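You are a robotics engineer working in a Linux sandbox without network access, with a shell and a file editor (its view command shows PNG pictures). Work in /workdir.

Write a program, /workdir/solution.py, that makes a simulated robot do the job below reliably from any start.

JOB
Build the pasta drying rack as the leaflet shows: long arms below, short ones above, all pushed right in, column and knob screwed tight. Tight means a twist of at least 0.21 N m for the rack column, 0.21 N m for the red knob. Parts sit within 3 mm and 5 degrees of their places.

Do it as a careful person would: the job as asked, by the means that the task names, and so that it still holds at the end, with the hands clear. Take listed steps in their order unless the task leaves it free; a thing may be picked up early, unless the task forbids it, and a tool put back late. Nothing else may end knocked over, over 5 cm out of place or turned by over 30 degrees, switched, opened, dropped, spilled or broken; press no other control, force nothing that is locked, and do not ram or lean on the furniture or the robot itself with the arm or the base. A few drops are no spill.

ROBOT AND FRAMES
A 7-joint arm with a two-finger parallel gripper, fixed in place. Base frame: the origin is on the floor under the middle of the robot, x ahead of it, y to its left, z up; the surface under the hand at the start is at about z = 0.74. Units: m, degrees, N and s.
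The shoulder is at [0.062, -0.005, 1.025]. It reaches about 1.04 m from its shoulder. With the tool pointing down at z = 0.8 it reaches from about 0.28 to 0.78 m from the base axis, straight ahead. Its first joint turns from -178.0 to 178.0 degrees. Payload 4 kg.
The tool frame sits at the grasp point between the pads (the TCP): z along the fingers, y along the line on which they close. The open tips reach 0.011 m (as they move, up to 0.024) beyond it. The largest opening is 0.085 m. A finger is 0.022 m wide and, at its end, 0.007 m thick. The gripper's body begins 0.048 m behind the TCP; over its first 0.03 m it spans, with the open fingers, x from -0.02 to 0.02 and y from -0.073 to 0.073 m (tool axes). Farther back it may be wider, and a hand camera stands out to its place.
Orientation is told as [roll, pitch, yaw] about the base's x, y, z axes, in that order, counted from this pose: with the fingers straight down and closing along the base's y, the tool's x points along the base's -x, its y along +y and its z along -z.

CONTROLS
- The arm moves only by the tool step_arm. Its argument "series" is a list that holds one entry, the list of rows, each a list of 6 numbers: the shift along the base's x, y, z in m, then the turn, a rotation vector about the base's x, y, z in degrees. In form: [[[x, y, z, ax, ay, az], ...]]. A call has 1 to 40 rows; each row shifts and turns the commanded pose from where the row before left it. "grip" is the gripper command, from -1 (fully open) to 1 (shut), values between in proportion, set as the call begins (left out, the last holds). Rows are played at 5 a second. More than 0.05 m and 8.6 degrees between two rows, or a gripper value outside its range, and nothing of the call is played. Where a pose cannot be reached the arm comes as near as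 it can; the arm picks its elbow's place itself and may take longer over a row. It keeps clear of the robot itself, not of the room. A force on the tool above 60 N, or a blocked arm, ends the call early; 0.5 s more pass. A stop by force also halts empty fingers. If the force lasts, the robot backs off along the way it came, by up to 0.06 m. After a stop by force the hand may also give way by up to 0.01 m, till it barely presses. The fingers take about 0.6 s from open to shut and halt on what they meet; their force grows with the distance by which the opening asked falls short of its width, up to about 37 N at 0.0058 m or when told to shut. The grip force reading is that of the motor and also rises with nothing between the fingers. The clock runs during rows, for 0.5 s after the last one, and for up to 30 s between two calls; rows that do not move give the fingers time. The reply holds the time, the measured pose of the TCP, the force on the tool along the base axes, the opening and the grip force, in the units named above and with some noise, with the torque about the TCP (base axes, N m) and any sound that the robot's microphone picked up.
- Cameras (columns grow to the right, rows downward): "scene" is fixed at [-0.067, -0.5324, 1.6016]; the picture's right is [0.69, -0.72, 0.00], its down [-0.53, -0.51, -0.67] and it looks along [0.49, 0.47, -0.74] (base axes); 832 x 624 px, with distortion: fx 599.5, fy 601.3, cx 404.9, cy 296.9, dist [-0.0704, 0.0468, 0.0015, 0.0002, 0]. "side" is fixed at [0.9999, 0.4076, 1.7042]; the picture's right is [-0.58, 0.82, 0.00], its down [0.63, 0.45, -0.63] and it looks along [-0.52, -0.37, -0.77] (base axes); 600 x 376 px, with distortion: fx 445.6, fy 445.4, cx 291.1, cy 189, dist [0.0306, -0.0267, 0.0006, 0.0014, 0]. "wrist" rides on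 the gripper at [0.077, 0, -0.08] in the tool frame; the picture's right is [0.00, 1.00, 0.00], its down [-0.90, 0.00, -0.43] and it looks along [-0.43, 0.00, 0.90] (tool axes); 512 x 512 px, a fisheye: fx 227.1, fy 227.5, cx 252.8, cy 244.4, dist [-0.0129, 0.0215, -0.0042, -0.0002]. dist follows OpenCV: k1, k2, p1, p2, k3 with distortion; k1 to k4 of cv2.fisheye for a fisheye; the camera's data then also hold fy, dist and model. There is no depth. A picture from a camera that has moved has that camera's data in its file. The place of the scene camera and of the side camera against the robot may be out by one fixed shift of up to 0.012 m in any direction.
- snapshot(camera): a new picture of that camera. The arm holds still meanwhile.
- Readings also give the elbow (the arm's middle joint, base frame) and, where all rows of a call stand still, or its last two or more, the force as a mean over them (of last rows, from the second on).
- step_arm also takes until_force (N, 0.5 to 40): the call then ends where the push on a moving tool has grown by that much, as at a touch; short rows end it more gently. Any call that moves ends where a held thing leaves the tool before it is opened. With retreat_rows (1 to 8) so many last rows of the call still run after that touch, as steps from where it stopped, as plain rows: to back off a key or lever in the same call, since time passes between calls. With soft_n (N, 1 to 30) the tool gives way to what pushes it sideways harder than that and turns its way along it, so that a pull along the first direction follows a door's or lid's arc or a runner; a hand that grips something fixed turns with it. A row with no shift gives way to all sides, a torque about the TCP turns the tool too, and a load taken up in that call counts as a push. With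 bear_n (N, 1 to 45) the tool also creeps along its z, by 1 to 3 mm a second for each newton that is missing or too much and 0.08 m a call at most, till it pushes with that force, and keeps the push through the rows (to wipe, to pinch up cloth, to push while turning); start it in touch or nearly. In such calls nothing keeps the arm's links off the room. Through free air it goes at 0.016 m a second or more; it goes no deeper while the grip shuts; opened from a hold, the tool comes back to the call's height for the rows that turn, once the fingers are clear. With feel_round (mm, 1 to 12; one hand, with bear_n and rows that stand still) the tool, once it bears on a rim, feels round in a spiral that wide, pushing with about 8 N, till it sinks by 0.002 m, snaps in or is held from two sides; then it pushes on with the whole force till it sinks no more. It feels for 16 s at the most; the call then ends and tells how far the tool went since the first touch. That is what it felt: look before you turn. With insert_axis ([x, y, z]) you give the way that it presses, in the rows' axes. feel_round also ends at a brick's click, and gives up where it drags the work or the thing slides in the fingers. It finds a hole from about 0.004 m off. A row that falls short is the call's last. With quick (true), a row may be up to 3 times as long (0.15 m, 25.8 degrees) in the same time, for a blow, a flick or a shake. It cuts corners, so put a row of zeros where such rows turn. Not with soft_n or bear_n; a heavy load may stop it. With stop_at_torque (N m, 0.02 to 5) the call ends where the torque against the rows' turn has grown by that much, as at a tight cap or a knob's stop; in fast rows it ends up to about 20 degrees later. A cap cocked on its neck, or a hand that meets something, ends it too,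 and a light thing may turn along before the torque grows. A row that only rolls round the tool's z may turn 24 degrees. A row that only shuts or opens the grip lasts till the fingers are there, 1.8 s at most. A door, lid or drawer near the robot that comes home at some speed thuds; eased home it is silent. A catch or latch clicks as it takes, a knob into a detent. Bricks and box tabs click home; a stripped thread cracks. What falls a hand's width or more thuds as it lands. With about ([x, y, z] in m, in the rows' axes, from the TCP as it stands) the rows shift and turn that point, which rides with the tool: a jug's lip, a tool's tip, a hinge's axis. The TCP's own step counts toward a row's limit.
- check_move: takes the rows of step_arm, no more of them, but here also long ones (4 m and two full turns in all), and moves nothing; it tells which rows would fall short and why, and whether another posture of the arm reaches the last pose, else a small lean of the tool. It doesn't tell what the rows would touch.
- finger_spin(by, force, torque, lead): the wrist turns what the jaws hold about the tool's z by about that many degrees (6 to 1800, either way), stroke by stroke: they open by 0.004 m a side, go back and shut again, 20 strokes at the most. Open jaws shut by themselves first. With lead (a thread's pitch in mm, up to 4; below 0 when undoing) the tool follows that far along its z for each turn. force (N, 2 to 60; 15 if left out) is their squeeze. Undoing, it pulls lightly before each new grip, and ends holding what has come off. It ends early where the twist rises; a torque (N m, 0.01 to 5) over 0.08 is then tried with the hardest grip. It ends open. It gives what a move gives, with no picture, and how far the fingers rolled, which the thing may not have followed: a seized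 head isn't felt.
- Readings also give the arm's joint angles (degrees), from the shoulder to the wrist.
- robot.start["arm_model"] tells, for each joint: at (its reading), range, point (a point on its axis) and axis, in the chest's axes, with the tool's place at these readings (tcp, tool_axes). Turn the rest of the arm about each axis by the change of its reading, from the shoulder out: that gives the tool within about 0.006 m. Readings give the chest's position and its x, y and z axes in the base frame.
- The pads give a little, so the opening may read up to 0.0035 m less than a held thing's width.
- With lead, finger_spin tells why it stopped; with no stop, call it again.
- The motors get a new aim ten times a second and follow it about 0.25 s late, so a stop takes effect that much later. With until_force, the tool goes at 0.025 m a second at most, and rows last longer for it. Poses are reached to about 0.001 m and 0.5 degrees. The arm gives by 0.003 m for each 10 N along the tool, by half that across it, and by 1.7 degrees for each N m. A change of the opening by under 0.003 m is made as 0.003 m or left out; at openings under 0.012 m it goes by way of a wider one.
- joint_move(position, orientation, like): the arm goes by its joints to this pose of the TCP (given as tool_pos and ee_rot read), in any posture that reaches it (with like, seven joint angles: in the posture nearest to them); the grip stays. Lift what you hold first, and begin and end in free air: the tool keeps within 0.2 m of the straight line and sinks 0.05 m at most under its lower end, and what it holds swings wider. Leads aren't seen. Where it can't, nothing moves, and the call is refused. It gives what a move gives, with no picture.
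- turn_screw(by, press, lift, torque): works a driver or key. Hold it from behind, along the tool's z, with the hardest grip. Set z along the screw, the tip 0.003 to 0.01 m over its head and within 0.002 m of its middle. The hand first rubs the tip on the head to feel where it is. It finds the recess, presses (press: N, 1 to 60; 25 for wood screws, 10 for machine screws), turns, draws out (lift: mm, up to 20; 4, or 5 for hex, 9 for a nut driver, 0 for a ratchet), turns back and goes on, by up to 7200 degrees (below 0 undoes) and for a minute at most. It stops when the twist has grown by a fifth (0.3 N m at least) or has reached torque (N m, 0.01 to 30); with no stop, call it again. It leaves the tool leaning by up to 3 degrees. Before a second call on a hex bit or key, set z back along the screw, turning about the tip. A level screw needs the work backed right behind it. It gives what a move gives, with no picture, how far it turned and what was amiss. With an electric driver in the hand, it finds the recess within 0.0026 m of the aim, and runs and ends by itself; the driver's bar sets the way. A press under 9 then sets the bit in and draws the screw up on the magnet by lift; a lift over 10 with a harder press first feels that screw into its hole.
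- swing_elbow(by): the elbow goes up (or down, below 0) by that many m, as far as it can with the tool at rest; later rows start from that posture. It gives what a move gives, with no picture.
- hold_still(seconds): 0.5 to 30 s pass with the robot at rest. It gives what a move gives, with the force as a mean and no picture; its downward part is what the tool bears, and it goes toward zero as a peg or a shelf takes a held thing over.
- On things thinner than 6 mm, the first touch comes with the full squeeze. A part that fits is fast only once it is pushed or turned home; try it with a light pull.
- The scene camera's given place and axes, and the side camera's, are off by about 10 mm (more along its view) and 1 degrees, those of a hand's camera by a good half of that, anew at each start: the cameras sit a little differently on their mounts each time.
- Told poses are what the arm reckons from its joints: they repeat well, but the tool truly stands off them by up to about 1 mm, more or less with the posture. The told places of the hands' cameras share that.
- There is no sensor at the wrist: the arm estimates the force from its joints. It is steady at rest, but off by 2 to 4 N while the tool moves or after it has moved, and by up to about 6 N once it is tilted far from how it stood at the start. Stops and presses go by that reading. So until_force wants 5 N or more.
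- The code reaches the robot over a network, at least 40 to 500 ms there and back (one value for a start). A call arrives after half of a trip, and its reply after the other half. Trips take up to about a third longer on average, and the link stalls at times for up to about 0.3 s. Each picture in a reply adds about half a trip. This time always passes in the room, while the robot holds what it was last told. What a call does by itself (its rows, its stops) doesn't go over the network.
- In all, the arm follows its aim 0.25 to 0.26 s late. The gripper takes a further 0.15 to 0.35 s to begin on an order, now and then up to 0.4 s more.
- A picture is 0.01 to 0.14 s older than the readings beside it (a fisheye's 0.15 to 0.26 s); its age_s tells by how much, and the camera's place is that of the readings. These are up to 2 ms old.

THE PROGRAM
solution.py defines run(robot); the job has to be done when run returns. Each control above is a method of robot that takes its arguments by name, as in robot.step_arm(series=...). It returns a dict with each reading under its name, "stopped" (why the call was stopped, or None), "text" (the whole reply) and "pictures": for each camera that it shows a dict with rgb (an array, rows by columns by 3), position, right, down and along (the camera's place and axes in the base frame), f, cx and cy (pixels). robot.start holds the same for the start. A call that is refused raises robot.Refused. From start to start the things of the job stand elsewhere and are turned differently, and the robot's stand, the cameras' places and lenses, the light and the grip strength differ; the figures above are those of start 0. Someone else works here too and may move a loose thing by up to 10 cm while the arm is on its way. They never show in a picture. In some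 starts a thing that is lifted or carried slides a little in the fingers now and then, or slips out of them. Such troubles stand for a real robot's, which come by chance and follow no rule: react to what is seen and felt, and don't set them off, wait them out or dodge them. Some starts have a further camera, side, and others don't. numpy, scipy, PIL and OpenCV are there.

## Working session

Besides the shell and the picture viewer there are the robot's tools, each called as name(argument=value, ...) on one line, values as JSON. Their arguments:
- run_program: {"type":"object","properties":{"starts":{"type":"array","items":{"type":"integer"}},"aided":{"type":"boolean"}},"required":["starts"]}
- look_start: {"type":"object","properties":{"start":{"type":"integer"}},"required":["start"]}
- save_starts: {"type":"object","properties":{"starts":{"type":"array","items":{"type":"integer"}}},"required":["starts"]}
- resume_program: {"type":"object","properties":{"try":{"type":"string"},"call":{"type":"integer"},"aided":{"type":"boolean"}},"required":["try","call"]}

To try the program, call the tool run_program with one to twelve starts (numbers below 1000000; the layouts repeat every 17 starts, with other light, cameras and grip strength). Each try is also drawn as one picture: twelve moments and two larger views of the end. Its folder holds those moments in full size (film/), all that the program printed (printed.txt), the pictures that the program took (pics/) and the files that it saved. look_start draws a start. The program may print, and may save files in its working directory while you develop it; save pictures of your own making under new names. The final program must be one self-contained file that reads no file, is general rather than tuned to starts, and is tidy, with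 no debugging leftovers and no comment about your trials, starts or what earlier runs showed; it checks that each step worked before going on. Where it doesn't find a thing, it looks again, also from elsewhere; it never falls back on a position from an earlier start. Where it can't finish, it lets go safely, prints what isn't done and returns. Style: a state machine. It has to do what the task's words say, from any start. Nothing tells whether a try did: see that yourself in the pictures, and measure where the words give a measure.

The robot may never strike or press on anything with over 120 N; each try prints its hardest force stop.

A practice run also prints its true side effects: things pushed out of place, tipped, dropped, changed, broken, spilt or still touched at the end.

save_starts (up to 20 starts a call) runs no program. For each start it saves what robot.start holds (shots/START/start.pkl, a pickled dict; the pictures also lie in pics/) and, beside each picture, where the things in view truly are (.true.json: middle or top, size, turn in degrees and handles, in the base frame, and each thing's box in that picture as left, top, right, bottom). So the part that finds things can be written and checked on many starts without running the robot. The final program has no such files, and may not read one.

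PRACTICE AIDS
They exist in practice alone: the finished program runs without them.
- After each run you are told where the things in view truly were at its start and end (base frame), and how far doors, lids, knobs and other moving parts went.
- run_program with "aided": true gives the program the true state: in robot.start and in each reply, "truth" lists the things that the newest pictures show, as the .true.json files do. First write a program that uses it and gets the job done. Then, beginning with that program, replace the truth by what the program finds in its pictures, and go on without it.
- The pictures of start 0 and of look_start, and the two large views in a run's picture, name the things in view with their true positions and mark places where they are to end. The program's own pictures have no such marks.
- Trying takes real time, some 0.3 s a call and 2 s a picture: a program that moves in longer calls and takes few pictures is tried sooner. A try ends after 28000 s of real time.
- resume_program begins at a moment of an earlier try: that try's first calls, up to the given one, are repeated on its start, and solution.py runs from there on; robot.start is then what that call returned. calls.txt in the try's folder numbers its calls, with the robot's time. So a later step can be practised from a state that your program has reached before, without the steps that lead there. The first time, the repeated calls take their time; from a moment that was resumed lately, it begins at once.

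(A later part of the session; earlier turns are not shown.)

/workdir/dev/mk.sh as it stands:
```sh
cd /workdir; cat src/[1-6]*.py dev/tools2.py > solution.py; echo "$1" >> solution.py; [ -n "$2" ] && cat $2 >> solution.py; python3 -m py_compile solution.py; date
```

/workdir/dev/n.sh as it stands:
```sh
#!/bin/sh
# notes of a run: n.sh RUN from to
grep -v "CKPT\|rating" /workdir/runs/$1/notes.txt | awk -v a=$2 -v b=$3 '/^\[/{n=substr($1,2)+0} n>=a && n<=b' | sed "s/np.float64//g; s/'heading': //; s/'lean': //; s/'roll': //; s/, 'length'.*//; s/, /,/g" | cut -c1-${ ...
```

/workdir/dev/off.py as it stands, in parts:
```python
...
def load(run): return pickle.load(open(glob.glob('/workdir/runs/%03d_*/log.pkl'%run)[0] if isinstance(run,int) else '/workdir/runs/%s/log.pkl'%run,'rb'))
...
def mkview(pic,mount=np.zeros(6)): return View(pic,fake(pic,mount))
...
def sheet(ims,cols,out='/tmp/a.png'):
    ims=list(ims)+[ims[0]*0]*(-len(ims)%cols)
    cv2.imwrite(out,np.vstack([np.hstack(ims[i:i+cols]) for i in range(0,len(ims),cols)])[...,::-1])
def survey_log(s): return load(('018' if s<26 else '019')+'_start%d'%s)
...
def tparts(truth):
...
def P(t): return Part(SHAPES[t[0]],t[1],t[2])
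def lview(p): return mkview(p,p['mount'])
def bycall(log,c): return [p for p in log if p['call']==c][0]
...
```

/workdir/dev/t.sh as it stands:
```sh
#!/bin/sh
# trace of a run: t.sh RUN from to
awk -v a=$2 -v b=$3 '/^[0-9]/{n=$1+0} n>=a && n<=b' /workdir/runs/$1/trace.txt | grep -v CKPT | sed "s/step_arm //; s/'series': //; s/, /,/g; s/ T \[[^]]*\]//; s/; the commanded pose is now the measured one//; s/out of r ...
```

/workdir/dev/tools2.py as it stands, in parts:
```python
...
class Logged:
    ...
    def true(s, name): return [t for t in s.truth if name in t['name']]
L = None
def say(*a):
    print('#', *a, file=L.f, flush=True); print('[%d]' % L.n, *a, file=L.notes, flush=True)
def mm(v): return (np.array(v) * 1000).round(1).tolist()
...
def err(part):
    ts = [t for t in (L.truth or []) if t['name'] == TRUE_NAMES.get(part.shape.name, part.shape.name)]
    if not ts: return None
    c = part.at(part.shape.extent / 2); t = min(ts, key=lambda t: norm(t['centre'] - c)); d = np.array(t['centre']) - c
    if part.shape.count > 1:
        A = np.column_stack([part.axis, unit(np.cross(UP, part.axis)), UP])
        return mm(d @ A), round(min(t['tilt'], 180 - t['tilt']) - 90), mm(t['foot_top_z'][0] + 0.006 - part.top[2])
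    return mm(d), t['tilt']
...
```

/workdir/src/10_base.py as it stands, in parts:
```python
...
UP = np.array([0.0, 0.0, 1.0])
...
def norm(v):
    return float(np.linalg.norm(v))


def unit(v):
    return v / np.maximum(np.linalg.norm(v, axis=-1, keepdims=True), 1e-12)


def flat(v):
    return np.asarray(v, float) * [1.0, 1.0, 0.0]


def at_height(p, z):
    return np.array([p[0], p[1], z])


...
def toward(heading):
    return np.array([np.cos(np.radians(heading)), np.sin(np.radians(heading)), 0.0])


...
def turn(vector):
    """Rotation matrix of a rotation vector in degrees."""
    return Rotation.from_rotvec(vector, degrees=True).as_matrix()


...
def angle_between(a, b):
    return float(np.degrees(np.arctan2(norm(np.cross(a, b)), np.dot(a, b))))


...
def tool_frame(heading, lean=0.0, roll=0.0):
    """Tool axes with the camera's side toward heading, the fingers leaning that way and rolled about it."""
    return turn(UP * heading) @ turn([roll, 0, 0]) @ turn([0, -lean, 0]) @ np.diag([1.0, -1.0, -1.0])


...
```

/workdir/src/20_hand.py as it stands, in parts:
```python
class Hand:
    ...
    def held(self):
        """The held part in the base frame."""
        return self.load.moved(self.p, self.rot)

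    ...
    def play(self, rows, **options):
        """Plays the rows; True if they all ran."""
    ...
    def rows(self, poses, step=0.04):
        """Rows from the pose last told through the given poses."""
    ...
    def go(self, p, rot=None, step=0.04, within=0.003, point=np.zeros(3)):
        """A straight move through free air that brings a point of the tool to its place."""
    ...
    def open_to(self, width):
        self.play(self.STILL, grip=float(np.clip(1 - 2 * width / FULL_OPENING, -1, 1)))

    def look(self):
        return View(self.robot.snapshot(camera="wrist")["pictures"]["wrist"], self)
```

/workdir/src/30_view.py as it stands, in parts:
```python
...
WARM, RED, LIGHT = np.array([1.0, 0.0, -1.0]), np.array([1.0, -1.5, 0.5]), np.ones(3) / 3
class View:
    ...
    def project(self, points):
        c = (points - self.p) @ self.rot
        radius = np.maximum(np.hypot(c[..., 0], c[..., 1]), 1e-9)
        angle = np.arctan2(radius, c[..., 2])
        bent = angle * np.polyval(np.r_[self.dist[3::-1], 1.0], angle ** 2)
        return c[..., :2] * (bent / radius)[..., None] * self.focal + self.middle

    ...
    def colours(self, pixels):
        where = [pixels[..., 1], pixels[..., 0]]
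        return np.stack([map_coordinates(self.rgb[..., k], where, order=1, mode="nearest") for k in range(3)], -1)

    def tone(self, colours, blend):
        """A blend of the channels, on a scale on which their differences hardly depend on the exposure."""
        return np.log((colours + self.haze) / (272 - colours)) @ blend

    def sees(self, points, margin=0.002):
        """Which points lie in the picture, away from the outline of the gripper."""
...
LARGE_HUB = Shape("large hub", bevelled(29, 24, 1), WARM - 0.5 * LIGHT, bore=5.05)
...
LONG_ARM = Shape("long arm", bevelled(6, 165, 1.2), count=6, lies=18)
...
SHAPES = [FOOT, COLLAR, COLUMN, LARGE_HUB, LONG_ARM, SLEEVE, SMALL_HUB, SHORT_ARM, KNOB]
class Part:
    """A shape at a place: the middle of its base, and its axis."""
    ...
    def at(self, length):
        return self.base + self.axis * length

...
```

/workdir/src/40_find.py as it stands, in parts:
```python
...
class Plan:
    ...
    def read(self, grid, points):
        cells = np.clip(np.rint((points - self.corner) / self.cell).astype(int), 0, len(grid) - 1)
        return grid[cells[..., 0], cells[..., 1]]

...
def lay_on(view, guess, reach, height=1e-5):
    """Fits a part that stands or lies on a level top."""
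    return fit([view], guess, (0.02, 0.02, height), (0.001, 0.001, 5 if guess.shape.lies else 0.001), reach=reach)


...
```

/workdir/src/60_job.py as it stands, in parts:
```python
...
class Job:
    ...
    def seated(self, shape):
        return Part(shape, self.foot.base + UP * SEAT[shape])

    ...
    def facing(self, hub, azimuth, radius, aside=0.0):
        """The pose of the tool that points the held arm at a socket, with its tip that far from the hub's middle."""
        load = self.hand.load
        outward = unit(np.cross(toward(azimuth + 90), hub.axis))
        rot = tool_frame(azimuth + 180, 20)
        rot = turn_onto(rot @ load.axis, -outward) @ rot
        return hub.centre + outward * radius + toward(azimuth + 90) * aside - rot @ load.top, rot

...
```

```bash
cd /workdir && sh dev/n.sh 022_start1 330 470 170 | grep -v "seen\|gripped\|foot"; sh dev/t.sh 022_start1 342 372 200 | grep -v "^#" | cut -c1-190
```

```text
[342]  in hand [-0.5,0.1,0.9] [0.8,0.2,-2.7] 1.9 0.66 err ([0.7,-0.0,-0.1],0,-0.3) ([0.8,0.1,-1.0],0,-3.0)
[342]  hub [-0.1,-0.2,-0.3] [0.5 0.3] 0.67 azimuth -152.0 err ([-0.0,-0.0,0.7],0)
[345]  in 0.6 -0.0 rise 0.0 True
[348]  in hand [0.1,0.2,0.2] [0.5,0.3,-1.0] 0.6 0.65 err ([0.0,-0.2,-1.1],-2,-2.4) ([-0.2,0.1,-1.5],-2,-3.5)
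[348]  hub [0.7,0.4,-0.6] [0.5 0.2] 0.7 azimuth -152.0 err ([-0.8,0.4,1.0],0)
[354]  in 2.1 0.2 rise 2.0 True
[357]  in hand [0.2,0.0,0.4] [0.8,0.1,-1.4] 0.9 0.66 err ([0.2,0.7,-1.6],-2,-2.9) ([-0.2,0.8,-2.2],-2,-4.4)
[357]  hub [0.4,0.1,-0.5] [0.4 0.1] 0.67 azimuth -154.0 err ([-0.5,-0.3,0.9],0)
[363]  in 0.1 -2.3 rise -2.0 True
[366]  in hand [0.2,-0.4,-0.1] [0.2,-0.4,-0.2] 0.0 0.73 err ([-0.0,1.4,-1.9],-3,-4.6) ([-0.2,0.9,-2.1],-3,-4.8)
[366]  hub [0.8,0.2,-0.5] [ 0.4 -0. ] 0.65 azimuth -155.0 err ([-0.9,0.6,0.9],0)
[371]  in 11.2 -0.7 rise 4.0 True
[372]  swung 11.5 0.4
[373]  pushed 12.8 1.5 True
[378]  arm out by 3.6 droop 0.0 turn 1.9 0.64 err ([3.6,2.4,-4.1],-5,-9.1)
[378] take short arm [587.8,205.3,757.6] {0,20,12
[391]  in hand [0.2,0.6,0.7] [0.8,0.8,-1.1] 0.9 0.87 err ([0.7,0.1,0.3],0,-1.5) ([0.3,0.7,-0.1],0,-2.8)
[391]  hub [-0.3,-0.1,0.1] [ 1.  -1.1] 0.66 azimuth -140.0 err ([-0.6,-0.2,1.3],2)
[394]  in 4.0 0.2 rise 0.0 True
[397]  in hand [-0.0,0.2,-0.0] [0.1,0.2,-0.4] 0.2 0.93 err ([-0.3,0.5,-0.4],-1,-2.2) ([-0.3,0.7,-0.6],-1,-2.6)
[397]  hub [-0.2,-0.3,0.1] [ 1.6 -2.1] 0.68 azimuth -141.0 err ([-0.7,-0.0,1.3],3)
[403]  in 15.2 -0.6 rise 2.0 True
[404]  swung 15.0 0.5
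[405]  pushed 16.7 0.5 True
[410]  arm out by 0.6 droop -0.2 turn 1.9 0.8 err ([0.9,0.9,-1.7],-3,-5.7)
[410] take short arm [624.2,195.7,757.6] {0,20,0
[423]  in hand [0.2,0.5,0.5] [0.9,0.7,-1.4] 1.0 0.77 err ([-0.1,-0.1,0.3],0,-1.0) ([-0.4,0.5,-0.3],0,-2.7)
[423]  hub [-0.1,0.5,-0.1] [1.8 0.4] 0.66 azimuth -144.00000000000003 err ([-0.6,-0.5,1.4],3)
[426]  in 15.2 -0.4 rise 0.0 True
[427]  swung 15.8 2.4
[428]  pushed 16.3 1.8 True
[433]  arm out by 1.5 droop -0.3 turn 1.3 0.74 err ([0.6,1.3,-1.6],-2,-3.6)
[433] take short arm [661.9,184.8,757.6] {0,20,0
[446]  in hand [0.6,0.5,-0.5] [0.5,0.7,-0.4] 0.2 0.82 err ([-0.3,0.1,0.1],0,0.0) ([-0.6,0.7,-0.5],0,-0.5)
[446]  hub [0.0,-0.0,-1.1] [-0.   0.5] 0.72 azimuth -142.0 err ([-0.6,0.5,1.4],0)
[449]  in 1.5 0.1 rise 0.0 True
[452]  in hand [-0.7,-0.2,1.3] [0.4,-0.1,-2.0] 1.7 0.77 err ([-0.7,0.5,-0.3],-1,-0.2) ([-0.4,0.3,-0.6],-1,-2.2)
[452]  hub [-0.1,-0.5,-0.9] [0.3 0.4] 0.7 azimuth -140.0 err ([-0.5,-0.1,1.3],0)
[457]  in 15.1 0.7 rise 2.0 True
[458]  swung 15.2 0.3
[459]  pushed 15.1 -0.4 True
[464]  arm out by 0.9 droop -0.9 turn -1.6 0.75 err ([1.6,-2.3,-0.7],-2,-2.7)
[464] take red knob [661.2,331.3,753.1] {110,45,0.0
[465]    route 21 -14.9
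342   pic 64
343 {(3,[24.2,-14.3,0.2,-1.1,2.1,0.1])} -> t 725.8 [0.3982,0.3623,0.9782] [-0.2,17.5,-152.0] F [-1.1,1.2,-0.3] op 0.0121 39.0 q [15,27,-52,99,39,54,-54] 
344 {(3,[7.1,3.8,-0.1,0,-0,-0.0])} -> t 727.0 [0.4056,0.3658,0.9782] [-0.2,17.5,-152.0] F [-0.5,1,-0.1] op 0.0121 38.6 q [15,28,-52,98,39,54,-53] 
345 {(9,[23.8,12.7,-0.2,0,0,0.0]),'until_force': 6} -> t 728.3 [0.4112,0.3692,0.9786] [-0.2,17.5,-152.0] F [-0.8,1.4,-1.6] op 0.0121 38.5 q [16,29,-52,96,39,55,-53] stopped in row 4: the for
346 {(3,[-17.7,-9.4,0.2,0,0,0.0])} -> t 729.5 [0.3945,0.3597,0.9782] [-0.2,17.5,-152.0] F [-0.3,1.8,-1.5] op 0.0121 38.9 q [15,26,-52,100,38,54,-54] 
347 {(3,[-18.8,17.1,-0.2,-0.2,0,-0.0])} -> t 730.6 [0.3755,0.3764,0.9782] [0.3,17.3,-151.9] F [-1,2,-0.8] op 0.0121 38.3 q [19,27,-51,99,39,55,-57] 
348   pic 65
349 {(3,[24.3,-13.8,1.2,-0.3,0.5,0.1])} -> t 732.0 [0.3995,0.3632,0.979] [0.2,16.7,-151.9] F [-0.4,1.8,-0.4] op 0.0121 38.9 q [16,27,-51,98,38,55,-53] 
350 {(3,[7.1,3.8,-0.1,-0,0,0.0])} -> t 733.2 [0.4064,0.3667,0.9792] [0.2,16.7,-151.8] F [-0.8,1.7,-0.2] op 0.0121 39.1 q [16,28,-51,96,38,56,-52] 
351 {(3,[-0.2,0.1,0.4,-0,-0,-0.0])} -> t 734.4 [0.4064,0.3667,0.9792] [0.2,16.7,-151.9] F [-0.8,1.6,-0.2] op 0.0121 39.2 q [16,28,-51,96,38,56,-52] 
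352 {(3,[-0.3,0.2,0.4,-0,-0,-0.0])} -> t 735.5 [0.4065,0.3665,0.9802] [0.2,16.8,-151.9] F [-0.8,1.7,-0.2] op 0.0121 38.7 q [16,28,-51,96,38,56,-52] 
353 {(3,[-0.4,0.3,-0.4,0,-0,-0.0])} -> t 736.7 [0.4052,0.3675,0.9804] [0.2,16.7,-151.9] F [-0.5,1.7,-0.3] op 0.0121 38.9 q [16,28,-51,96,38,56,-52] 
354 {(9,[23.9,12.6,-0.3,0,0,0.0]),'until_force': 6} -> t 738.2 [0.4129,0.3717,0.9805] [0.2,16.9,-151.8] F [-0.5,1.4,-0.9] op 0.0121 38.5 q [17,29,-50,95,38,56,-52] stopped in row 5: the forc
355 {(3,[-17.7,-9.4,0.2,0,0,0.0])} -> t 739.4 [0.3955,0.3623,0.979] [0.2,16.7,-151.9] F [-0.7,1.6,0.1] op 0.0121 38.9 q [16,27,-51,98,37,55,-53] 
356 {(3,[-19.8,15.4,-2.9,0.1,0.2,-0.0])} -> t 740.5 [0.3757,0.3777,0.9774] [0,16.6,-151.9] F [0,1.4,-0.9] op 0.0121 38.7 q [20,27,-50,98,38,55,-56] 
357   pic 66
358 {(3,[21.5,-11.6,-2.9,-0.3,0.6,-2.0])} -> t 741.9 [0.3968,0.3657,0.9743] [-0.2,16,-153.7] F [-1.1,2.9,-0.2] op 0.0121 39.1 q [17,28,-50,98,37,55,-54] 
359 {(3,[7.2,3.5,-0,-0,0,-0.0])} -> t 743.1 [0.4046,0.369,0.9741] [-0.2,16,-153.7] F [-2.3,1.4,-0.8] op 0.0121 38.4 q [18,29,-49,96,37,56,-54] 
360 {(3,[-0.3,0.3,0.6,-0,0,-0.0])} -> t 744.2 [0.4047,0.369,0.9742] [-0.2,16,-153.7] F [-2.2,1.4,-0.8] op 0.0121 38.4 q [18,29,-49,96,37,56,-54] 
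361 {(3,[-0.4,0.3,0.6,-0,0,-0.0])} -> t 745.4 [0.4035,0.3698,0.9754] [-0.2,16,-153.7] F [-2.2,1.5,-0.8] op 0.0121 38.6 q [18,28,-49,96,37,56,-54] 
362 {(3,[0.5,-0.3,-0.3,-0,0,-0.0])} -> t 746.6 [0.4046,0.37,0.975] [-0.2,16,-153.7] F [-2.3,1.4,-1.0] op 0.0121 38.4 q [18,29,-49,96,37,56,-54] 
363 {(9,[24.2,11.9,-0.2,0,0,0.0]),'until_force': 6} -> t 748.0 [0.4099,0.3717,0.9754] [0,15.8,-153.7] F [-2.9,0.6,-0.9] op 0.0121 38.6 q [18,29,-49,95,37,57,-53] stopped in row 4: the force 
364 {(3,[-17.9,-8.8,0.1,0,0,0.0])} -> t 749.1 [0.3925,0.3636,0.9746] [-0.1,15.8,-153.7] F [-2.3,1.2,-0.4] op 0.0121 39.4 q [18,27,-49,98,36,55,-54] 
365 {(3,[-18.2,18.7,1.5,0.1,-0.2,-0.1])} -> t 750.3 [0.3738,0.3815,0.9772] [0,16.1,-153.8] F [-1.4,1.3,-1.4] op 0.0121 38.7 q [22,27,-48,97,37,56,-58] 
366   pic 67
367 {(3,[22.8,-14.1,3.7,-0,0,-1.0])} -> t 751.7 [0.3963,0.3682,0.98] [0,16.1,-154.8] F [-1.5,0.6,-1.3] op 0.0121 38.7 q [19,27,-48,96,36,56,-55] 
368 {(3,[7.3,3.4,-0,-0,0,0.0])} -> t 752.8 [0.4034,0.3713,0.9802] [0,16.1,-154.8] F [-0.7,1.1,-0.9] op 0.0121 38.7 q [19,28,-48,95,36,57,-54] 
369 {(3,[0.3,-0.3,0.3,-0,-0,-0.0])} -> t 754.0 [0.4042,0.3712,0.9802] [0,16.1,-154.8] F [-0.5,1.5,-0.8] op 0.0121 38.6 q [19,28,-48,95,36,57,-54] 
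370 {(3,[-0.3,-0.3,0.3,0,0,-0.0])} -> t 755.2 [0.4038,0.3711,0.9806] [0,16.1,-154.8] F [-0.3,1.3,-0.7] op 0.0121 38.2 q [19,28,-48,95,36,57,-54] 
371 {(9,[24.5,11.4,-0.1,0,0,0.0]),'until_force': 6} -> t 757.1 [0.4204,0.3784,0.9815] [0,16.1,-154.8] F [-1.5,1.5,-0.8] op 0.0121 38.6 q [20,30,-47,92,37,58,-52] stopped in row 7: the force 
372 {(23,[120.9,-29.9,0,-0,0,102.0])} -> t 762.3 [0.541,0.3483,0.9808] [-0.1,16.1,-52.8] F [0.2,1.2,0.0] op 0.0121 38.8 q [5,60,-75,54,43,91,70] 
```

```bash
cd /workdir && ls runs/022_start2/ckpt_17*; cat > dev/body_push.py <<'E'
def BODY(job):
    hand=job.hand; hub=job.seated(LARGE_HUB); inward=hand.held.axis
    def row(tag):
        say(tag,'depth',mm(0.029-norm(flat(hand.held.top-hub.centre))),'F',round(hand.force@inward,1),'Fz',hand.force[2],'T',round(np.array(hand.reply['torque'])@np.cross(UP,inward),2))
    def tr():
        hand.look(); say('  truth',[(t['name'][:9],mm(t['centre']),t['tilt']) for t in L.truth if t['name'] in('large hub','marble foot') or (t['name']=='long rack arm' and t['centre'][2]>0.85)])
    for k in range(17):
        hand.play([np.r_[inward*0.0015,0,0,0]]+hand.STILL*3); row('push')
        if k in (11,14,16): tr()
        if hand.force@inward<-12: break
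    hand.play([np.r_[-inward*0.0015,0,0,0]]+hand.STILL*3); row('back')
    hand.open_to(0.02); row('open'); tr()
    hand.open_to(0.0); row('shut'); 
    for k in range(4):
        hand.play([np.r_[inward*0.001,0,0,0]]+hand.STILL*3); row('push')
    tr()
    for k in range(8):
        hand.play([np.r_[-inward*0.001,0,0,0]]+hand.STILL*3); row('pull')
    tr()
E
sh dev/mk.sh "RESUME=('022_start2',175)" dev/body_push.py
```

```text
runs/022_start2/ckpt_175.pkl
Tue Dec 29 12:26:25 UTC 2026
```

resume_program(try="022_start2", call=175, aided=true)

```text
start 2: the program ran to its end; ended at 619 s after 36 calls; force stops 0; side effects: pt low arm6 is still touched; picture: runs/023_start2/film.png
truly, at the start (base frame, m): marble foot middle [0.352, 0.279, 0.768], turned 44.0 degrees; dark foot collar middle [0.446, 0.428, 0.749], turned -55.0 degrees; large hub middle [0.534, 0.256, 0.752], turned 30.0 degrees; long rack arm middle [0.067, 0.606, 0.758], turned -40.0 degrees; long rack arm middle [0.097, 0.581, 0.758], turned -40.0 degrees; long rack arm middle [0.126, 0.557, 0.758], turned -40.0 degrees; long rack arm middle [0.155, 0.533, 0.758], turned -40.0 degrees; long rack arm middle [0.184, 0.508, 0.758], turned -40.0 degrees; long rack arm middle [0.213, 0.484, 0.758], turned -40.0 degrees; spacer sleeve middle [0.78, -0.035, 0.758], turned -63.0 degrees; small hub middle [0.607, -0.062, 0.752], turned 147.0 degrees; short rack arm middle [0.519, 0.116, 0.758], turned -33.0 degrees; short rack arm middle [0.551, 0.095, 0.758], turned -33.0 degrees; short rack arm middle [0.583, 0.074, 0.758], turned -33.0 degrees; short rack arm middle [0.614, 0.053, 0.758], turned -33.0 degrees; rack column middle [0.843, 0.142, 0.754], turned 80.0 degrees
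truly, at the end (base frame, m): marble foot middle [0.35, 0.281, 0.768], turned 41.0 degrees; dark foot collar middle [0.351, 0.282, 0.776], turned -62.0 degrees; large hub middle [0.35, 0.281, 0.903], turned 40.0 degrees; long rack arm middle [0.068, 0.606, 0.758], turned -40.0 degrees; long rack arm middle [0.097, 0.581, 0.758], turned -40.0 degrees; long rack arm middle [0.126, 0.557, 0.758], turned -40.0 degrees; long rack arm middle [0.155, 0.533, 0.758], turned -40.0 degrees; long rack arm middle [0.184, 0.508, 0.758], turned -40.0 degrees; long rack arm middle [0.366, 0.185, 0.896], turned -172.0 degrees; spacer sleeve middle [0.78, -0.035, 0.758], turned -63.0 degrees; small hub middle [0.607, -0.062, 0.752], turned 147.0 degrees; short rack arm middle [0.519, 0.116, 0.758], turned -33.0 degrees; short rack arm middle [0.551, 0.095, 0.758], turned -33.0 degrees; short rack arm middle [0.583, 0.074, 0.758], turned -33.0 degrees; short rack arm middle [0.614, 0.053, 0.758], turned -33.0 degrees; rack column middle [0.35, 0.281, 0.885], turned -25.0 degrees
t 617.9 calls 211
```

```bash
cd /workdir; sh dev/n.sh 023_start2 0 999 200
```

```text
[176] push depth -4.1 F -1.6 Fz -2.32 T -0.33
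[177] push depth -2.5 F -1.6 Fz -3.22 T -0.45
[178] push depth -1.2 F -1.8 Fz -2.37 T -0.37
[179] push depth 0.6 F -0.9 Fz -1.87 T -0.19
[180] push depth 2.1 F -1.2 Fz -1.36 T -0.23
[181] push depth 3.4 F -1.2 Fz -1.89 T -0.21
[182] push depth 5.4 F -1.2 Fz -1.83 T -0.21
[183] push depth 6.2 F -1.8 Fz -2.2 T -0.27
[184] push depth 7.6 F -1.5 Fz -0.85 T -0.16
[185] push depth 9.6 F -1.8 Fz -2.05 T -0.12
[186] push depth 9.8 F -3.3 Fz -1.91 T -0.14
[187] push depth 10.1 F -7.3 Fz -1.6 T -0.09
[188]   truth [('marble fo',[351.0,281.0,768.0],0),('large hub',[351.0,282.0,904.0],1),('long rack',[367.0,181.0,900.0],87)]
[189] push depth 10.4 F -9.3 Fz -1.76 T -0.04
[190] push depth 11.4 F -10.8 Fz -0.8 T -0.2
[191] push depth 12.3 F -10.9 Fz -1.4 T -0.08
[192]   truth [('marble fo',[351.0,281.0,769.0],0),('large hub',[351.0,283.0,904.0],1),('long rack',[368.0,183.0,900.0],88)]
[193] push depth 13.6 F -12.3 Fz 0.54 T -0.29
[194] back depth 12.7 F -10.5 Fz -1.39 T -0.08
[195] open depth 12.3 F -2.1 Fz -2.77 T -0.4
[196]   truth [('marble fo',[351.0,281.0,768.0],0),('large hub',[351.0,281.0,902.0],2),('long rack',[367.0,183.0,897.0],86)]
[197] shut depth 12.3 F -2.0 Fz -2.69 T -0.4
[198] push depth 13.1 F -11.6 Fz -1.46 T -0.08
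[199] push depth 13.8 F -11.8 Fz -1.48 T -0.07
[200] push depth 14.3 F -11.7 Fz -0.63 T 0.04
[201] push depth 14.8 F -11.8 Fz 0.24 T 0.1
[202]   truth [('marble fo',[351.0,282.0,769.0],0),('large hub',[351.0,283.0,903.0],2),('long rack',[367.0,185.0,897.0],86)]
[203] pull depth 15.2 F -10.1 Fz 0.55 T 0.23
[204] pull depth 14.7 F -8.7 Fz -0.55 T 0.27
[205] pull depth 15.0 F -5.7 Fz -0.56 T 0.18
[206] pull depth 15.2 F -3.8 Fz -0.6 T 0.12
[207] pull depth 15.3 F -2.5 Fz -0.63 T 0.13
[208] pull depth 15.4 F -0.4 Fz -0.62 T 0.07
[209] pull depth 15.3 F 2.5 Fz -0.61 T -0.01
[210] pull depth 15.0 F 4.6 Fz -0.52 T -0.06
[211]   truth [('marble fo',[350.0,281.0,768.0],0),('large hub',[350.0,281.0,903.0],2),('long rack',[366.0,185.0,896.0],86)]
```

```bash
cd /workdir && cat > dev/body_push.py <<'E'
def BODY(job):
    hand=job.hand; hub=job.seated(LARGE_HUB)
    def row(tag):
        say(tag,'depth',mm(0.029-norm(flat(hand.held.top-hub.centre))),'F',round(hand.force@inward,1),'Fz',hand.force[2],'Fy',round(hand.force@np.cross(UP,inward),1))
    def tr():
        hand.look(); a=[t for t in L.truth if t['name']=='long rack arm' and t['centre'][2]>0.85][0]; h=L.true('large hub')[0]
        say('  truth depth',mm(0.1115-norm(flat(np.array(a['centre'])-h['centre']))),'arm z',a['centre'][2],a['tilt'],a['yaw'],'hub',mm(h['centre']),h['tilt'],h['yaw'],'foot',L.true('marble foot')[0]['centre'][2])
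    ax=tool_frame(0,20).T@toward(0); mid=hand.load.at(0.065)
    hand.load=Part(LONG_ARM,mid-ax*0.065,ax)
    hand.go(*job.facing(hub,279,0.035),within=0.0006,point=hand.load.top); say(err(hand.held)); tr(); say(err(hand.held))
    inward=hand.held.axis
    hand.play([np.r_[inward*0.003,0,0,0]]*4+hand.STILL*3); row('push')
    for k in range(14):
        if MODE=='twist' and k>3:
            poses=[]
            p0,r0,tip=hand.aim_p,hand.aim_rot,hand.held.top
            for j,a in enumerate((6,0,-6,0)):
                R=turn(inward*a); poses.append((tip+R@(p0-tip)+inward*0.0015*(j+1)/4,R@r0))
            hand.play(hand.rows(poses)+hand.STILL*3)
        else: hand.play([np.r_[inward*0.0015,0,0,0]]+hand.STILL*3)
        row('push')
        if k in (7,10,13): tr()
        if hand.force@inward<-13: break
    hand.play([np.r_[-inward*0.002,0,0,0]]*2+hand.STILL*3); row('back')
    hand.open_to(0.02); row('open'); tr()
E
sh dev/mk.sh "RESUME=('022_start2',175); MODE='straight'" dev/body_push.py
```

```text
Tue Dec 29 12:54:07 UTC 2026
```

resume_program(try="022_start2", call=175, aided=true)

```text
start 2: the program ran to its end; ended at 579 s after 10 calls; force stops 0; side effects: none; picture: runs/024_start2/film.png
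truly, at the start (base frame, m): marble foot middle [0.352, 0.279, 0.768], turned 44.0 degrees; dark foot collar middle [0.446, 0.428, 0.749], turned -55.0 degrees; large hub middle [0.534, 0.256, 0.752], turned 30.0 degrees; long rack arm middle [0.067, 0.606, 0.758], turned -40.0 degrees; long rack arm middle [0.097, 0.581, 0.758], turned -40.0 degrees; long rack arm middle [0.126, 0.557, 0.758], turned -40.0 degrees; long rack arm middle [0.155, 0.533, 0.758], turned -40.0 degrees; long rack arm middle [0.184, 0.508, 0.758], turned -40.0 degrees; long rack arm middle [0.213, 0.484, 0.758], turned -40.0 degrees; spacer sleeve middle [0.78, -0.035, 0.758], turned -63.0 degrees; small hub middle [0.607, -0.062, 0.752], turned 147.0 degrees; short rack arm middle [0.519, 0.116, 0.758], turned -33.0 degrees; short rack arm middle [0.551, 0.095, 0.758], turned -33.0 degrees; short rack arm middle [0.583, 0.074, 0.758], turned -33.0 degrees; short rack arm middle [0.614, 0.053, 0.758], turned -33.0 degrees; rack column middle [0.843, 0.142, 0.754], turned 80.0 degrees
truly, at the end (base frame, m): marble foot middle [0.351, 0.281, 0.768], turned 41.0 degrees; dark foot collar middle [0.351, 0.282, 0.776], turned -61.0 degrees; large hub middle [0.351, 0.282, 0.902], turned 39.0 degrees; long rack arm middle [0.068, 0.606, 0.758], turned -40.0 degrees; long rack arm middle [0.097, 0.581, 0.758], turned -40.0 degrees; long rack arm middle [0.126, 0.557, 0.758], turned -40.0 degrees; long rack arm middle [0.155, 0.533, 0.758], turned -40.0 degrees; long rack arm middle [0.184, 0.508, 0.758], turned -40.0 degrees; long rack arm middle [0.369, 0.173, 0.767], turned -172.0 degrees; spacer sleeve middle [0.78, -0.035, 0.758], turned -63.0 degrees; small hub middle [0.607,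 -0.062, 0.752], turned 147.0 degrees; short rack arm middle [0.519, 0.116, 0.758], turned -33.0 degrees; short rack arm middle [0.551, 0.095, 0.758], turned -33.0 degrees; short rack arm middle [0.583, 0.074, 0.758], turned -33.0 degrees; short rack arm middle [0.614, 0.053, 0.758], turned -33.0 degrees; rack column middle [0.351, 0.281, 0.885], turned -25.0 degrees
, line 1413, in BODY
    hand.open_to(0.02); row('open'); tr()
                                     ~~^^
  File "solution.py", line 1394, in tr
    hand.look(); a=[t for t in L.truth if t['name']=='long rack arm' and t['centre'][2]>0.85][0]; h=L.true('large hub')[0]
                   ~~~~~~~~~~~~~~~~~~~~~~~~~~~~~~~~~~~~~~~~~~~~~~~~~~~~~~~~~~~~~~~~~~~~~~~~~~^^^
IndexError: list index out of range

t 578.8 calls 185
```

```bash
cd /workdir && sh dev/n.sh 024_start2 0 999 200; sh dev/mk.sh "RESUME=('022_start2',175); MODE='twist'" dev/body_push.py
```

```text
[179] ([-1.2,0.5,-2.7],0,-4.6)
[180]   truth depth -5.9 arm z 0.9 90 -171.0 hub [351.0,281.0,902.0] 0 39.0 foot 0.768
[180] ([-1.2,0.5,-2.7],0,-4.6)
[181] push depth 1.9 F -14.1 Fz -0.35 Fy -0.2
[182] push depth 2.9 F -14.3 Fz 0.7 Fy 0.6
[183] back depth 1.0 F -9.0 Fz -1.92 Fy 1.5
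[184] open depth 1.0 F -2.4 Fz -2.05 Fy 1.5
[185] Traceback (most recent call last):
  File "solution.py",line 1383,in run
    if BODY: BODY(job)
             ~~~~^^^^^
  File "solution.py",line 1413,in BODY
    hand.open_to(0.02); row('open'); tr()
                                     ~~^^
  File "solution.py",line 1394,in tr
    hand.look(); a=[t for t in L.truth if t['name']=='long rack arm' and t['centre'][2]>0.85][0]; h=L.true('large hub')[0]
                   ~~~~~~~~~~~~~~~~~~~~~~~~~~~~~~~~~~~~~~~~~~~~~~~~~~~~~~~~~~~~~~~~~~~~~~~~~~^^^
IndexError: list index out of range

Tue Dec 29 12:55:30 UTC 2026
```

```bash
cd /workdir && python3 - <<'E'
s=open('dev/body_push.py').read()
s=s.replace("hand.load=Part(LONG_ARM,mid-ax*0.065,ax)\n","up=tool_frame(0,20).T@UP; ax=unit(ax-0.012*up); hand.load=Part(LONG_ARM,mid-ax*0.065-up*0.0026,ax)\n")
s=s.replace("say(err(hand.held)); tr();","tr();")
open('dev/body_push.py','w').write(s)
E
sh dev/mk.sh "RESUME=('022_start2',175); MODE='straight'" dev/body_push.py
```

```text
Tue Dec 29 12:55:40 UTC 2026
```

resume_program(try="022_start2", call=175, aided=true)

```text
start 2: the program ran to its end; ended at 601 s after 25 calls; force stops 0; side effects: none; picture: runs/025_start2/film.png
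truly, at the start (base frame, m): marble foot middle [0.352, 0.279, 0.768], turned 44.0 degrees; dark foot collar middle [0.446, 0.428, 0.749], turned -55.0 degrees; large hub middle [0.534, 0.256, 0.752], turned 30.0 degrees; long rack arm middle [0.067, 0.606, 0.758], turned -40.0 degrees; long rack arm middle [0.097, 0.581, 0.758], turned -40.0 degrees; long rack arm middle [0.126, 0.557, 0.758], turned -40.0 degrees; long rack arm middle [0.155, 0.533, 0.758], turned -40.0 degrees; long rack arm middle [0.184, 0.508, 0.758], turned -40.0 degrees; long rack arm middle [0.213, 0.484, 0.758], turned -40.0 degrees; spacer sleeve middle [0.78, -0.035, 0.758], turned -63.0 degrees; small hub middle [0.607, -0.062, 0.752], turned 147.0 degrees; short rack arm middle [0.519, 0.116, 0.758], turned -33.0 degrees; short rack arm middle [0.551, 0.095, 0.758], turned -33.0 degrees; short rack arm middle [0.583, 0.074, 0.758], turned -33.0 degrees; short rack arm middle [0.614, 0.053, 0.758], turned -33.0 degrees; rack column middle [0.843, 0.142, 0.754], turned 80.0 degrees
truly, at the end (base frame, m): marble foot middle [0.351, 0.281, 0.768], turned 42.0 degrees; dark foot collar middle [0.351, 0.282, 0.776], turned -61.0 degrees; large hub middle [0.351, 0.281, 0.902], turned 38.0 degrees; long rack arm middle [0.068, 0.606, 0.758], turned -40.0 degrees; long rack arm middle [0.097, 0.581, 0.758], turned -40.0 degrees; long rack arm middle [0.126, 0.557, 0.758], turned -40.0 degrees; long rack arm middle [0.155, 0.533, 0.758], turned -40.0 degrees; long rack arm middle [0.184, 0.508, 0.758], turned -40.0 degrees; long rack arm middle [0.365, 0.188, 0.898], turned -172.0 degrees; spacer sleeve middle [0.78, -0.035, 0.758], turned -63.0 degrees; small hub middle [0.607,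 -0.062, 0.752], turned 147.0 degrees; short rack arm middle [0.519, 0.116, 0.758], turned -33.0 degrees; short rack arm middle [0.551, 0.095, 0.758], turned -33.0 degrees; short rack arm middle [0.583, 0.074, 0.758], turned -33.0 degrees; short rack arm middle [0.614, 0.053, 0.758], turned -33.0 degrees; rack column middle [0.351, 0.281, 0.885], turned -25.0 degrees
t 600.3 calls 200
```

```bash
cd /workdir && sh dev/n.sh 025_start2 0 999 200 | head -30; sh dev/mk.sh "RESUME=('022_start2',175); MODE='twist'" dev/body_push.py
```

```text
[179]   truth depth -6.7 arm z 0.901 89 -172.0 hub [351.0,281.0,902.0] 0 39.0 foot 0.768
[179] ([-1.2,0.8,-0.5],-1,-2.9)
[180] push depth 6.5 F -1.4 Fz -1.18 Fy 1.5
[181] push depth 7.5 F -1.1 Fz -0.96 Fy 1.6
[182] push depth 9.5 F -1.1 Fz -0.71 Fy 2.1
[183] push depth 10.7 F -0.5 Fz -2.54 Fy 2.4
[184] push depth 12.1 F -1.0 Fz -3.15 Fy 3.1
[185] push depth 14.1 F -1.4 Fz -2.88 Fy 2.9
[186] push depth 14.9 F -1.4 Fz -3.38 Fy 2.5
[187] push depth 16.8 F -2.0 Fz -2.73 Fy 2.2
[188] push depth 17.7 F -3.3 Fz -1.83 Fy 2.6
[189]   truth depth 17.5 arm z 0.901 89 -172.0 hub [351.0,281.0,902.0] 0 39.0 foot 0.768
[190] push depth 17.8 F -6.8 Fz -1.34 Fy 2.7
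[191] push depth 17.9 F -8.6 Fz -1.62 Fy 2.8
[192] push depth 18.1 F -11.5 Fz -1.1 Fy 2.9
[193]   truth depth 17.5 arm z 0.902 90 -171.0 hub [351.0,282.0,902.0] 0 38.0 foot 0.769
[194] push depth 19.3 F -12.6 Fz -0.7 Fy 2.7
[195] push depth 20.9 F -12.9 Fz 0.14 Fy 2.0
[196] push depth 21.9 F -12.6 Fz 0.31 Fy 1.3
[197]   truth depth 16.5 arm z 0.903 89 -172.0 hub [352.0,286.0,904.0] 0 38.0 foot 0.77
[198] back depth 18.8 F -9.6 Fz -2.43 Fy 1.6
[199] open depth 18.1 F -0.9 Fz -1.8 Fy 1.3
[200]   truth depth 17.5 arm z 0.898 87 -172.0 hub [351.0,281.0,902.0] 2 38.0 foot 0.768
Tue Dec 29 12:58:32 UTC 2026
```

```bash
cd /workdir && python3 - <<'E'
exec(open('/workdir/dev/off.py').read())
log=load('022_start3')
ims=[]
for i in (1,2,3):
    v=lview(log[i]); im=cv2.resize(v.rgb.astype('uint8'),(512,512))
    # model: front edge from the map, lean 0.4, height 0.29
    a,b=np.array([0.612,0.32,0.74]),np.array([0.553,-0.095,0.74]); n=unit(np.cross(a-b,UP))
    for h in (0,0.1,0.2,0.29):
        for t in np.linspace(0,1,30):
            u=v.project(a+(b-a)*t+UP*h+n*0.4*h); cv2.circle(im,tuple(u.astype(int)),1,(0,255,0),-1)
    ims.append(im)
sheet(ims,3)
E
```

```text
(no output)
```

View /tmp/a.png

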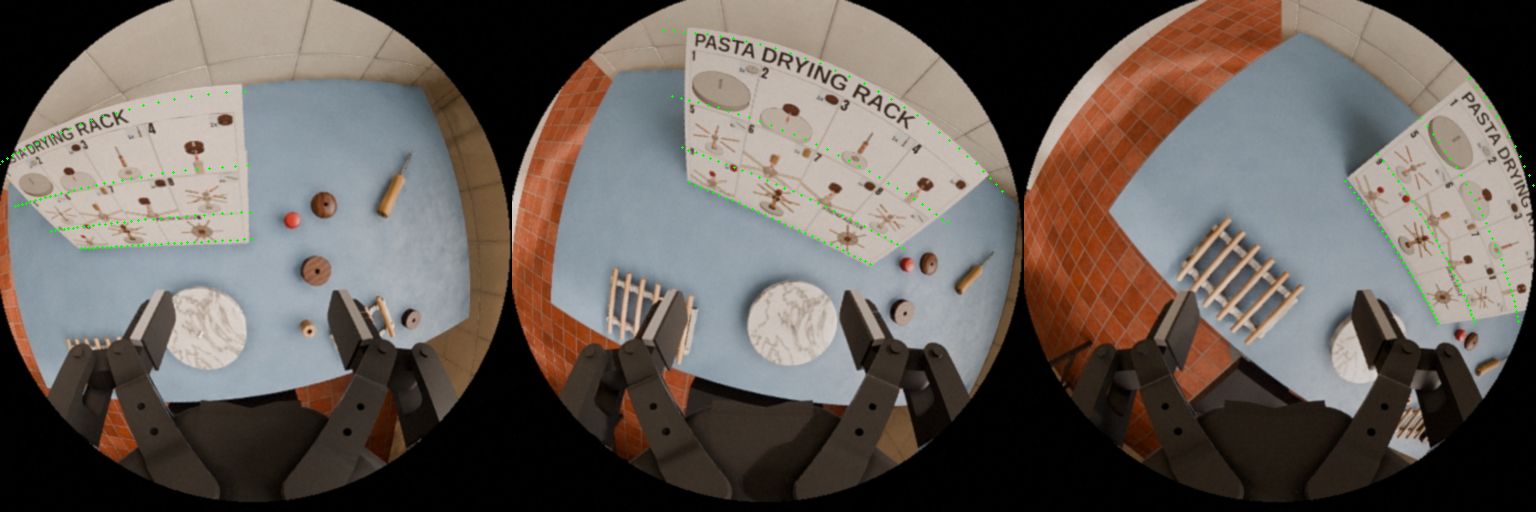

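```bash
cd /workdir && cat > /tmp/col.py <<'E'
exec(open('/workdir/dev/off.py').read())
def tones(v,pts):
    ok=v.sees(pts)
    if ok.sum()<len(pts)/2: return None
    c=v.colours(v.project(pts[ok])); return np.array([np.median(v.tone(c,WARM)),np.median(v.tone(c,RED))])
def spine(a): return a.base+np.outer(np.linspace(0.1,0.9,12)*a.shape.length,a.axis)
for s in range(17,34):
    log=survey_log(s); mount=pickle.load(open('/tmp/mount%d.pkl'%s,'rb'))
    mount=mount[0] if isinstance(mount,tuple) else mount
    A,C,T=[],[],[]
    for p in log[:5]:
        if not p.get('truth'): continue
        v=mkview(p,mount); parts=tparts(p['truth']); arms=[a for a in parts if a.shape.count>1]
        for a in arms:
            if angle_between(v.p-a.centre,UP)>48: continue
            t=tones(v,spine(a))
            if t is None: continue
            A.append(t); side=np.cross(UP,a.axis)
            if a.shape is LONG_ARM:
                T.append(tones(v,np.array([at_height(a.centre+side*0.019+a.axis*k*0.01,0.74) for k in (-1,0,1)])))
                C.append(tones(v,np.array([at_height(a.centre+side*0.019+a.axis*k*0.0495,0.755) for k in (-1,1,-1,1)])))
    A,C,T=[np.array([x for x in X if x is not None]) for X in (A,C,T)]
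    print(s,len(A),'arm W',np.percentile(A[:,0],[0,50,100]).round(2),'R',np.percentile(A[:,1],[0,50,100]).round(2),'cradle',np.median(C,0).round(2),'table',np.median(T,0).round(2))
log=load('022_start3')
for c in (151,154,158,169,192,285,396,413,436,487,524):
    p=bycall(log,c); v=lview(p); L=[P(t) for t in p['loose'] if SHAPES[t[0]].count>1]
    a=min(L,key=lambda a:norm(a.centre-v.tool_p)); a=lay_on(v,a,16); print(c,mm(a.centre),round(a.support,2),tones(v,spine(a)))
E
python3 /tmp/col.py
```

```text
17 30 arm W [-0.22  0.89  1.43] R [-0.08  0.3   0.69] cradle [0.26 0.07] table [-0.17 -0.05]
18 30 arm W [-0.33  0.82  1.11] R [-0.12  0.28  0.39] cradle [0.45 0.11] table [ 0.05 -0.02]
19 27 arm W [-0.49  1.01  1.38] R [-0.22  0.31  0.56] cradle [0.33 0.02] table [0.13 0.  ]
20 27 arm W [-0.3   0.9   1.29] R [-0.06  0.27  0.49] cradle [ 0.09 -0.04] table [-0.26 -0.1 ]
21 30 arm W [-0.36  1.01  1.33] R [-0.12  0.31  0.54] cradle [0.19 0.01] table [-0.36 -0.12]
22 30 arm W [-0.47  0.98  1.34] R [-0.22  0.2   0.33] cradle [ 0.06 -0.17] table [-0.4  -0.21]
23 21 arm W [-0.2   1.48  1.72] R [-0.12  0.61  0.85] cradle [0.67 0.27] table [0.56 0.19]
24 26 arm W [-0.42  0.73  1.35] R [-0.11  0.23  0.5 ] cradle [0.18 0.04] table [-0.07 -0.02]
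25 25 arm W [0.29 1.25 1.86] R [0.04 0.37 0.83] cradle [0.42 0.05] table [0.27 0.03]
26 26 arm W [-0.27  1.23  1.6 ] R [-0.13  0.46  0.75] cradle [0.45 0.14] table [-0.04 -0.04]
27 29 arm W [-0.05  1.68  2.2 ] R [-0.    0.73  1.18] cradle [0.68 0.3 ] table [0.21 0.1 ]
28 24 arm W [-0.88  0.69  2.2 ] R [-0.32  0.02  0.82] cradle [-0.18 -0.23] table [ 0.07 -0.08]
29 32 arm W [-0.37  0.93  1.1 ] R [-0.13  0.33  0.44] cradle [0.29 0.09] table [-0.2  -0.08]
30 26 arm W [-0.4   0.91  1.17] R [-0.16  0.35  0.4 ] cradle [0.28 0.07] table [-0.02 -0.02]
31 24 arm W [-0.61  1.1   1.59] R [-0.25  0.33  0.44] cradle [0.21 0.  ] table [0.12 0.05]
32 28 arm W [-0.37  1.04  1.43] R [-0.2   0.22  0.38] cradle [ 0.29 -0.06] table [0.58 0.08]
33 26 arm W [-0.4   1.07  1.3 ] R [-0.17  0.43  0.6 ] cradle [0.36 0.13] table [0.54 0.19]
151 [325.0, 265.6, 757.8] 0.29 [0.553 0.226]
154 [323.2, 275.1, 757.8] 0.63 [1.072 0.421]
158 [198.3, 9.4, 757.8] 0.52 [0.267 0.078]
169 [323.5, 275.1, 757.8] 0.92 [1.214 0.4  ]
192 [297.4, 313.5, 757.8] 0.84 [1.281 0.516]
285 [188.6, 125.4, 757.8] 0.52 [1.127 0.563]
396 [366.3, 330.8, 757.8] 0.56 [0.349 0.111]
413 [292.7, -246.7, 757.8] 0.7 [1.391 0.508]
436 [304.9, -282.9, 757.8] 0.78 [1.196 0.393]
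487 [316.9, -318.9, 757.8] 0.76 [1.176 0.357]
524 [329.4, -355.0, 757.8] 0.8 [1.417 0.422]
```

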